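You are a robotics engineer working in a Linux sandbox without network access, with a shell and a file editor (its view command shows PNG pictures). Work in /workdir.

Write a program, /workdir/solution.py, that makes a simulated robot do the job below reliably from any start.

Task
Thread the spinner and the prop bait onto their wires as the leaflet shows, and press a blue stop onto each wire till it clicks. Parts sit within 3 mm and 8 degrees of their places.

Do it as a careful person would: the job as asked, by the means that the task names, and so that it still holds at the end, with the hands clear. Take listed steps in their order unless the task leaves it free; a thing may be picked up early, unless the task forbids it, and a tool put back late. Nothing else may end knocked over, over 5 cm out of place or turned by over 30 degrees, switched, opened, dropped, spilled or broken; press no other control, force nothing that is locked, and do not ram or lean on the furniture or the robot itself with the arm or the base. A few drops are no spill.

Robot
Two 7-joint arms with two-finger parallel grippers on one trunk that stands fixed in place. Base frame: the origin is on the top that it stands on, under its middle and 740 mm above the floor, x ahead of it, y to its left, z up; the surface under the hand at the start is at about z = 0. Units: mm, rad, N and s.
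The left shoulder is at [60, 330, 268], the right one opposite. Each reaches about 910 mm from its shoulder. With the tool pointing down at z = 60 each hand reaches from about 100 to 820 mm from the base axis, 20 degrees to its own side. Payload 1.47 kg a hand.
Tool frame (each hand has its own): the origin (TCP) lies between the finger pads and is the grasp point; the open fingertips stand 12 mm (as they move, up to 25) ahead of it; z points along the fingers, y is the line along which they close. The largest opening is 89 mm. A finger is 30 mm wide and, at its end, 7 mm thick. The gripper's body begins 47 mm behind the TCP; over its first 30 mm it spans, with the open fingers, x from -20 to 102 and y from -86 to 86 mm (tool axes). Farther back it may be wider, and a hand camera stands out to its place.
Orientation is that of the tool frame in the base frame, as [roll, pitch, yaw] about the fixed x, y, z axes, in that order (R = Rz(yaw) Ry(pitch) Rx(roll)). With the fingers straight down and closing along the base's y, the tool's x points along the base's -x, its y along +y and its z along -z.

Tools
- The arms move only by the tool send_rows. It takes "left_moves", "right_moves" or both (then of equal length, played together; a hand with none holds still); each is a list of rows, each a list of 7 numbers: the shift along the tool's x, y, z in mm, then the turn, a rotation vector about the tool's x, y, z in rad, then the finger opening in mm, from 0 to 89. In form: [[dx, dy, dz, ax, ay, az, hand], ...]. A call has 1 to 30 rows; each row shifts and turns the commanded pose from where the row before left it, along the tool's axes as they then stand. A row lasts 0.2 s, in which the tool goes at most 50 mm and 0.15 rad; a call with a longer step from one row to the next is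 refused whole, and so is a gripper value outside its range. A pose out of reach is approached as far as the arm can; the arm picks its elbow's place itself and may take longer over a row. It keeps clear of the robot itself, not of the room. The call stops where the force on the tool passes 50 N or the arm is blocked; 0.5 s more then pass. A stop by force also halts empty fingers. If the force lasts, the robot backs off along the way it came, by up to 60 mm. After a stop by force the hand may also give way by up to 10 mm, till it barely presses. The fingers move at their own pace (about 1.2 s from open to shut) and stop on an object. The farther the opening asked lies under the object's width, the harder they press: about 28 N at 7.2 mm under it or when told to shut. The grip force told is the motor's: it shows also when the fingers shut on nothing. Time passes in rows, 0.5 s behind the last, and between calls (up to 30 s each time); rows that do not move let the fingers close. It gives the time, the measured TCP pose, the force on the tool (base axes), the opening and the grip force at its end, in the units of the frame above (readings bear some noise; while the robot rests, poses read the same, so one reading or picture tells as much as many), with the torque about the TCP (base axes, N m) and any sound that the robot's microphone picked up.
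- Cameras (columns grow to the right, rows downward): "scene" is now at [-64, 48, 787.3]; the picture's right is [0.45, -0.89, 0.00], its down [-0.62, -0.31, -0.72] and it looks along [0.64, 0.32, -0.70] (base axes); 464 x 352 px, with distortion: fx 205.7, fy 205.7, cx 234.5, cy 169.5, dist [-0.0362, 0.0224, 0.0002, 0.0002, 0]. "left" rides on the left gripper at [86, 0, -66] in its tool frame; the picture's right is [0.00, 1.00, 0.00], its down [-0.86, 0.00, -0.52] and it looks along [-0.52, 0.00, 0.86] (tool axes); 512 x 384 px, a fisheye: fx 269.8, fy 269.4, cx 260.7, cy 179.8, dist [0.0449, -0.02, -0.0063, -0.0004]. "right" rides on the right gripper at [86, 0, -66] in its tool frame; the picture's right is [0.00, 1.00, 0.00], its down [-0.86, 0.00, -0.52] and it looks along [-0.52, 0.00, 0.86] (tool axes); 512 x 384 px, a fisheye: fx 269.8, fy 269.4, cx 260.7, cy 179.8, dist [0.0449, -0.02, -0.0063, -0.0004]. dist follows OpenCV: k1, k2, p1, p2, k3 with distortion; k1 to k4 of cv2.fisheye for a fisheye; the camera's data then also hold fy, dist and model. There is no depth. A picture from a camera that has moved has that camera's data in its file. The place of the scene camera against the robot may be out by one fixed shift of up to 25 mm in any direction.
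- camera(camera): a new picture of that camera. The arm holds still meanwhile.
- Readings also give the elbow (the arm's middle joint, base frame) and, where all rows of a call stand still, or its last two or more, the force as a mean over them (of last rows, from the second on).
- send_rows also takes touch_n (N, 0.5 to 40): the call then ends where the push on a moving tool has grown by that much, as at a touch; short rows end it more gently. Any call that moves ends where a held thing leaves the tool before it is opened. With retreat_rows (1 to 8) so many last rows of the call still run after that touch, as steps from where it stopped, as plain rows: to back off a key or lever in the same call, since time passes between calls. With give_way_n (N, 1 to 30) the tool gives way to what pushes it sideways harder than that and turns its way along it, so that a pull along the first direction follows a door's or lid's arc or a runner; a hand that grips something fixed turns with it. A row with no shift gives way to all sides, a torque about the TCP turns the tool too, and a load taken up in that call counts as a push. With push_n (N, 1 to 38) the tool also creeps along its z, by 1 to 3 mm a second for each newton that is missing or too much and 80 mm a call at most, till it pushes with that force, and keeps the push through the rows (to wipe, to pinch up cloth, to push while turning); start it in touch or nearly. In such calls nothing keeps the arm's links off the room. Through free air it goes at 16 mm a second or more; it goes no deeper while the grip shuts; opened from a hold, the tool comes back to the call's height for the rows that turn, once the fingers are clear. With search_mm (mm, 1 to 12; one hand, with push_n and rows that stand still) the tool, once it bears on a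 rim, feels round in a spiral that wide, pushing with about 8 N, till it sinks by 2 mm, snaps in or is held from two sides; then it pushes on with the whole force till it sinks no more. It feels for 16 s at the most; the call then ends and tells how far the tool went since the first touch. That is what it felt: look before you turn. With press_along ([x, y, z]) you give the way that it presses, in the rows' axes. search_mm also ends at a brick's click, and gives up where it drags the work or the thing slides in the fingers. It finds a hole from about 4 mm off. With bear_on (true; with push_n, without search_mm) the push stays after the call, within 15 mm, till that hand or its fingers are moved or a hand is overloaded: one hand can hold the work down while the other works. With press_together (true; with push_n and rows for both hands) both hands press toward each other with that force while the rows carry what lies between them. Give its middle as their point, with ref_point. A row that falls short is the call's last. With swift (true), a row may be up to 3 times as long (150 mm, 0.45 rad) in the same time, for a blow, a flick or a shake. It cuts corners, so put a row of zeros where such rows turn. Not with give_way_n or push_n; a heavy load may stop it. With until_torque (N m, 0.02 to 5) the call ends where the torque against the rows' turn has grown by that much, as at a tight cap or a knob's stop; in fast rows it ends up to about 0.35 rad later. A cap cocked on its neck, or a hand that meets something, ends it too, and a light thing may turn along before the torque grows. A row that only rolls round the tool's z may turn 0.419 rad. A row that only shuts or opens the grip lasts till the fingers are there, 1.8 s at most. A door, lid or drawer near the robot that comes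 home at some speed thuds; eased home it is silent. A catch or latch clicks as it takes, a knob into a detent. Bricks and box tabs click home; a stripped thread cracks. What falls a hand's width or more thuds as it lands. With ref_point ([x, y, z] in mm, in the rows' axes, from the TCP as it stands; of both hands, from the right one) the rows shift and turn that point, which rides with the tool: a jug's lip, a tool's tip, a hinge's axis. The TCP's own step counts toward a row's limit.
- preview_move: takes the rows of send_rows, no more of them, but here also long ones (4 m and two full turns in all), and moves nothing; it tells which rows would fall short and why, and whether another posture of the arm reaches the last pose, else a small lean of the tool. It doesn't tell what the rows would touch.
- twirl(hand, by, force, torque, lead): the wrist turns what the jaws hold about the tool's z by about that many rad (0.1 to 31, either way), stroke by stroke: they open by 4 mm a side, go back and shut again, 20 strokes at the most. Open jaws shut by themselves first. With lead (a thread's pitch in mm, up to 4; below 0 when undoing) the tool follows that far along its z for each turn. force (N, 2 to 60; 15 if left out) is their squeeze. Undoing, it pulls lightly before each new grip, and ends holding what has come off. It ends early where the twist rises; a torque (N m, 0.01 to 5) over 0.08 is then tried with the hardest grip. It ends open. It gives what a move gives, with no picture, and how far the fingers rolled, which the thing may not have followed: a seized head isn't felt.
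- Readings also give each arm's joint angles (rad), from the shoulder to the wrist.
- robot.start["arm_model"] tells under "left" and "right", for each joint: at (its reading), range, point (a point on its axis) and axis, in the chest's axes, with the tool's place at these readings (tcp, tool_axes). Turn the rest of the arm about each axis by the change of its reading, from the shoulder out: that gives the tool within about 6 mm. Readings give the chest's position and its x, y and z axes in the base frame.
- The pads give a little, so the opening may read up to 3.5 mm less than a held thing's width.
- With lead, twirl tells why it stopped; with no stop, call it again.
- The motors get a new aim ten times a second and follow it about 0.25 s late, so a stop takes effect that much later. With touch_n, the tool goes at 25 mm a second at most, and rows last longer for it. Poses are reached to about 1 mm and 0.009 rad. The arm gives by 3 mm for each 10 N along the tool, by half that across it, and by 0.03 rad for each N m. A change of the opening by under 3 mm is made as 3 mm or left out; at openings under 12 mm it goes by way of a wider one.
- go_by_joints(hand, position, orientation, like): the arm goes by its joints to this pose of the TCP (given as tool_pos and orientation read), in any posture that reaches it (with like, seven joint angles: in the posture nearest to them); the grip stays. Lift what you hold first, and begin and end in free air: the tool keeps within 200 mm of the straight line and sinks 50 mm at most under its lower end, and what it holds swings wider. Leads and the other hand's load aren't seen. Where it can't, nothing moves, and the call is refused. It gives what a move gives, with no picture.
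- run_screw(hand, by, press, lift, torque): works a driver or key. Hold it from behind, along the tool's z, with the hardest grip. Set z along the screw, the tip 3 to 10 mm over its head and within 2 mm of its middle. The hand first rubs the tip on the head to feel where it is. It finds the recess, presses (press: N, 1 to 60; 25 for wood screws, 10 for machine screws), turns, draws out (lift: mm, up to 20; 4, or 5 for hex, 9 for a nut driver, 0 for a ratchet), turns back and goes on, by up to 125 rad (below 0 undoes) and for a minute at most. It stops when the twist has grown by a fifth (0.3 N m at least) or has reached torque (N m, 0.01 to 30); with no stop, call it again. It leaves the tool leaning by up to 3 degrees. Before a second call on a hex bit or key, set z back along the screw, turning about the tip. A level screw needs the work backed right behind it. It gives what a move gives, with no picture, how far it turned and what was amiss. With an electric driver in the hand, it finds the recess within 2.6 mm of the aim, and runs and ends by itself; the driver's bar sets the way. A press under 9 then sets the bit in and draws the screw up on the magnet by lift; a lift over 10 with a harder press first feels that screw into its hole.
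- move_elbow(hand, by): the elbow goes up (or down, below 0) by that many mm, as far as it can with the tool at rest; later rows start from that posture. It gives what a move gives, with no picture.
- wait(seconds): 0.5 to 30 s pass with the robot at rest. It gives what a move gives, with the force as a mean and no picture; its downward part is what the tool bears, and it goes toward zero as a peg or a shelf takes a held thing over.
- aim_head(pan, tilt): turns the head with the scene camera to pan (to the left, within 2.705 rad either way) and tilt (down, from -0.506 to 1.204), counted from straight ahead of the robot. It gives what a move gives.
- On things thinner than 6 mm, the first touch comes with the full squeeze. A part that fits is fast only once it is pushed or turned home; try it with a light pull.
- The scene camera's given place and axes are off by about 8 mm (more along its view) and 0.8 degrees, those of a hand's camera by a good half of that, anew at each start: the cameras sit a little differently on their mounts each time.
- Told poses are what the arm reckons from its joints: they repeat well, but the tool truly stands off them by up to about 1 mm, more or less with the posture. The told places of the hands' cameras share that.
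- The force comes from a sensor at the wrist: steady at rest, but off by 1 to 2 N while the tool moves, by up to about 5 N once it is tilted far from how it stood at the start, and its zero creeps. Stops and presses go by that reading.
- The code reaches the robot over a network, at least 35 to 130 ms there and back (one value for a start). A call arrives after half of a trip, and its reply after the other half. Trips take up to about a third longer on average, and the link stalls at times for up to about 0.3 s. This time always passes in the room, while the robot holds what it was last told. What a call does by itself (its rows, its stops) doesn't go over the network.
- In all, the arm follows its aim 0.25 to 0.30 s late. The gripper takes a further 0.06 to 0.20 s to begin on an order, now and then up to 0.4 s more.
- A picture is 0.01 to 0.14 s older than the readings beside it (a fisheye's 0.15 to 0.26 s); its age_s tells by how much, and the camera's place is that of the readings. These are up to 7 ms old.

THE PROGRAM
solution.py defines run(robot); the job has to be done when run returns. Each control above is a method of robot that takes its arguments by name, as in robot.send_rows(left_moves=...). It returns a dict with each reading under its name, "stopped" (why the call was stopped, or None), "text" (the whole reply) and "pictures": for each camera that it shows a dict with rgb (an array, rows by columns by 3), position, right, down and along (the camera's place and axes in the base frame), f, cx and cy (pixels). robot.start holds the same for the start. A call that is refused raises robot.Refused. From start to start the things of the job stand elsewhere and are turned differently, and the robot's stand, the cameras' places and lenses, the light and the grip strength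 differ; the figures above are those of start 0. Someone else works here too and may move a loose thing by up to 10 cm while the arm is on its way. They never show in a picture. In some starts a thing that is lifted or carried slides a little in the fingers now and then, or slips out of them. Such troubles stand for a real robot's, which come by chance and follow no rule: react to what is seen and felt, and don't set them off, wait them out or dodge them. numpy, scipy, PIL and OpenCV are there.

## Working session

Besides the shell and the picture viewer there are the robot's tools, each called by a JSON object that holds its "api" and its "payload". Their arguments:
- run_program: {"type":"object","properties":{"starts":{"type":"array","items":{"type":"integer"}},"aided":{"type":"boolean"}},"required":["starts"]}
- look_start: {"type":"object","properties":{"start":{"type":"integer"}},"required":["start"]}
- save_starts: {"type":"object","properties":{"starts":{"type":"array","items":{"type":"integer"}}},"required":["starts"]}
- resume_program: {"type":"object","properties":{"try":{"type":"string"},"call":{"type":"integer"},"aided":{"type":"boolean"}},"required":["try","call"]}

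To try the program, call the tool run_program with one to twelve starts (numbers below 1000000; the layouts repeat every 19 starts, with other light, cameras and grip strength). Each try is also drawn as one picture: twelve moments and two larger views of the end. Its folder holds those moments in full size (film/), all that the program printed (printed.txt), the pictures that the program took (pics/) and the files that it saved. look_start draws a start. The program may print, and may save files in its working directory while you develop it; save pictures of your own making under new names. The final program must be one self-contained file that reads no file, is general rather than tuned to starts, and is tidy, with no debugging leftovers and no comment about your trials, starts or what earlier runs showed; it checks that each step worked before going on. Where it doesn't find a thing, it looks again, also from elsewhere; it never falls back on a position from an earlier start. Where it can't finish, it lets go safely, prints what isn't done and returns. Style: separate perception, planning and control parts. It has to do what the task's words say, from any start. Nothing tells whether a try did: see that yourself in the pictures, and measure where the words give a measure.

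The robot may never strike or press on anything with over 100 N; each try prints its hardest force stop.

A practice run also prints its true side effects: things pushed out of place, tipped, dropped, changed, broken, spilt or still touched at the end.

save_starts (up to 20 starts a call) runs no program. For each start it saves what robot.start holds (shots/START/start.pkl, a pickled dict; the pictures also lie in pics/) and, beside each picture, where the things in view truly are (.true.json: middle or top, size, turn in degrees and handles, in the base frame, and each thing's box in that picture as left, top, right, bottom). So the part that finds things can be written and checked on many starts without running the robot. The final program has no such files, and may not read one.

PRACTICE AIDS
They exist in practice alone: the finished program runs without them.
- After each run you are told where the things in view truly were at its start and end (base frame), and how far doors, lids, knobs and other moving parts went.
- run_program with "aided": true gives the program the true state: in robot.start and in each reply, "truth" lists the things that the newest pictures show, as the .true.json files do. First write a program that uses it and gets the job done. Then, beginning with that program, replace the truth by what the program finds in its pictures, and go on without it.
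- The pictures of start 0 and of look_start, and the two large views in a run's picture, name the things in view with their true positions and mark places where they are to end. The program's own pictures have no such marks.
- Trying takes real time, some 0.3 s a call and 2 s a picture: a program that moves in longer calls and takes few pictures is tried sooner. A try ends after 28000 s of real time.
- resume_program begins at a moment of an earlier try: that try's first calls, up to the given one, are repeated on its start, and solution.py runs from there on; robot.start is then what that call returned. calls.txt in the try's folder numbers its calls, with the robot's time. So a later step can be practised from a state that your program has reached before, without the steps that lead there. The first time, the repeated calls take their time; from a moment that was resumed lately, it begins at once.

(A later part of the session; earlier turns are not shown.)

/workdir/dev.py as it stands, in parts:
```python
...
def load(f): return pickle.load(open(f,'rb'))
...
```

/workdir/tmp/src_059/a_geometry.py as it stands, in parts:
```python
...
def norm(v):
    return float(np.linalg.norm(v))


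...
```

View /workdir/tmp/endviews.png

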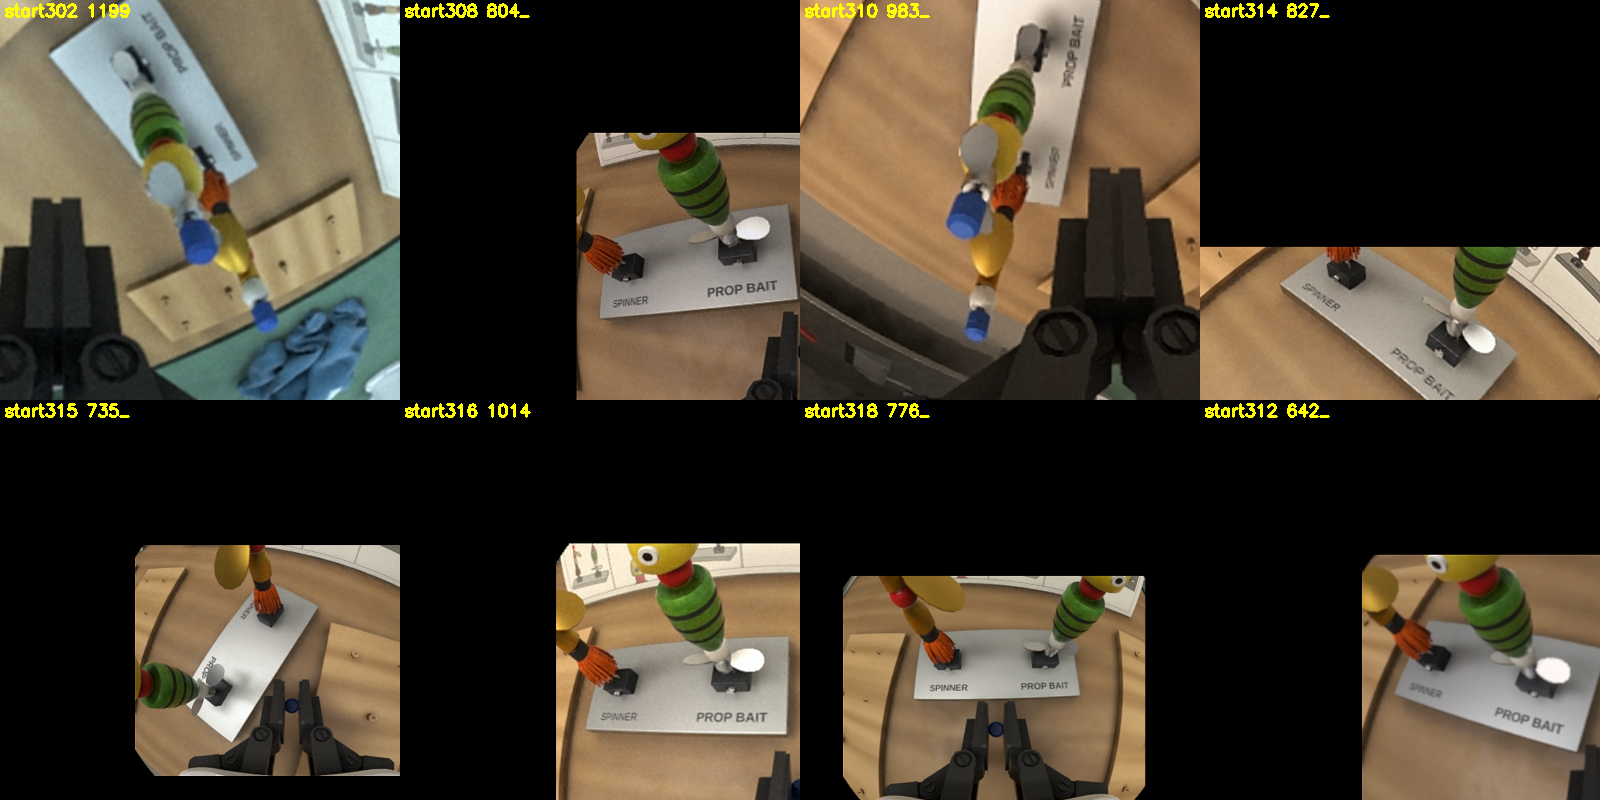

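```bash
cd /workdir; cat > tmp/endviews2.py <<'EOF'
import json,glob,numpy as np,cv2,os
Q=[('059_start310',(656,312,140),30,0.75),('060_start313',(635,314,140),30,0.75),('060_start318',(657,369,95),34,0.55),('060_start312',(616,405,95),34,0.4)]
rows=[]
for r,P,half,frac in Q:
    fs=sorted(glob.glob(f'runs/{r}/pics/*_left.json'),key=lambda f:int(os.path.basename(f).split('_')[0])); fs=fs[int(frac*len(fs)):]
    best=[]
    for f in fs:
        c=json.load(open(f)); p=np.array(c['position']); Rm=np.array([c['right'],c['down'],c['along']])
        d=np.array(P)-p; v=Rm@d; th=np.arctan2(np.hypot(v[0],v[1]),v[2]); side=np.hypot(d[0],d[1])/np.linalg.norm(d)
        u=c['f']*th*v[:2]/np.hypot(v[0],v[1])+[c['cx'],c['cy']]
        if 50<u[0]<460 and 45<u[1]<270: best.append((side**2/np.linalg.norm(d),f,c,v,u,Rm))
    best.sort(key=lambda b:-b[0]); tiles=[]
    for _,f,c,v,u,Rm in best[:2]:
        im=cv2.imread(f[:-5]+'.png'); s=c['f']*half/np.linalg.norm(v)
        M=np.array([[180/s,0,180-180/s*u[0]],[0,180/s,180-180/s*u[1]]])
        t=cv2.warpAffine(im,M,(360,360),flags=cv2.INTER_CUBIC); cv2.putText(t,r[4:]+' '+os.path.basename(f)[:4],(4,16),0,0.55,(0,255,255),2); tiles.append(t)
    rows.append(np.hstack(tiles))
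cv2.imwrite('tmp/endviews2.png',np.vstack([np.hstack(rows[:2]),np.hstack(rows[2:])]))
EOF
python tmp/endviews2.py
```

```text
(no output)
```

View /workdir/tmp/endviews2.png

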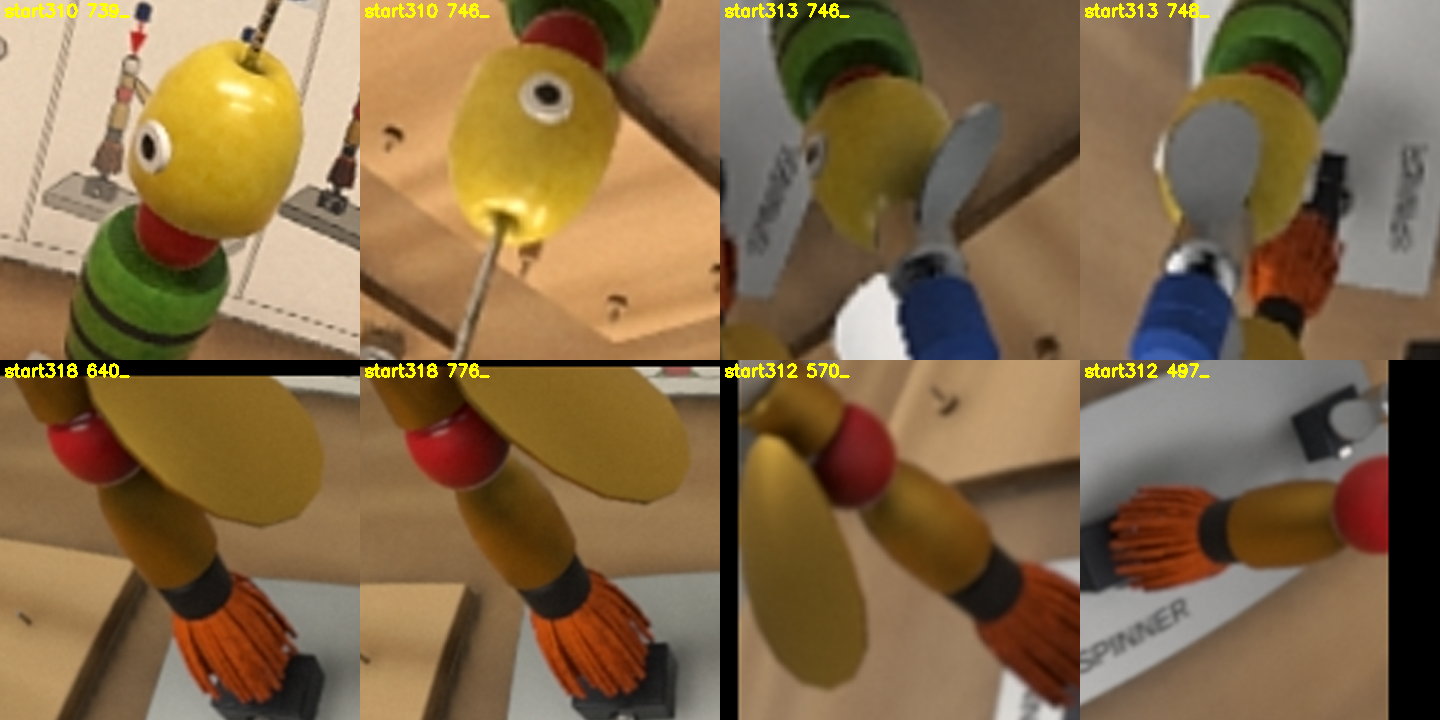

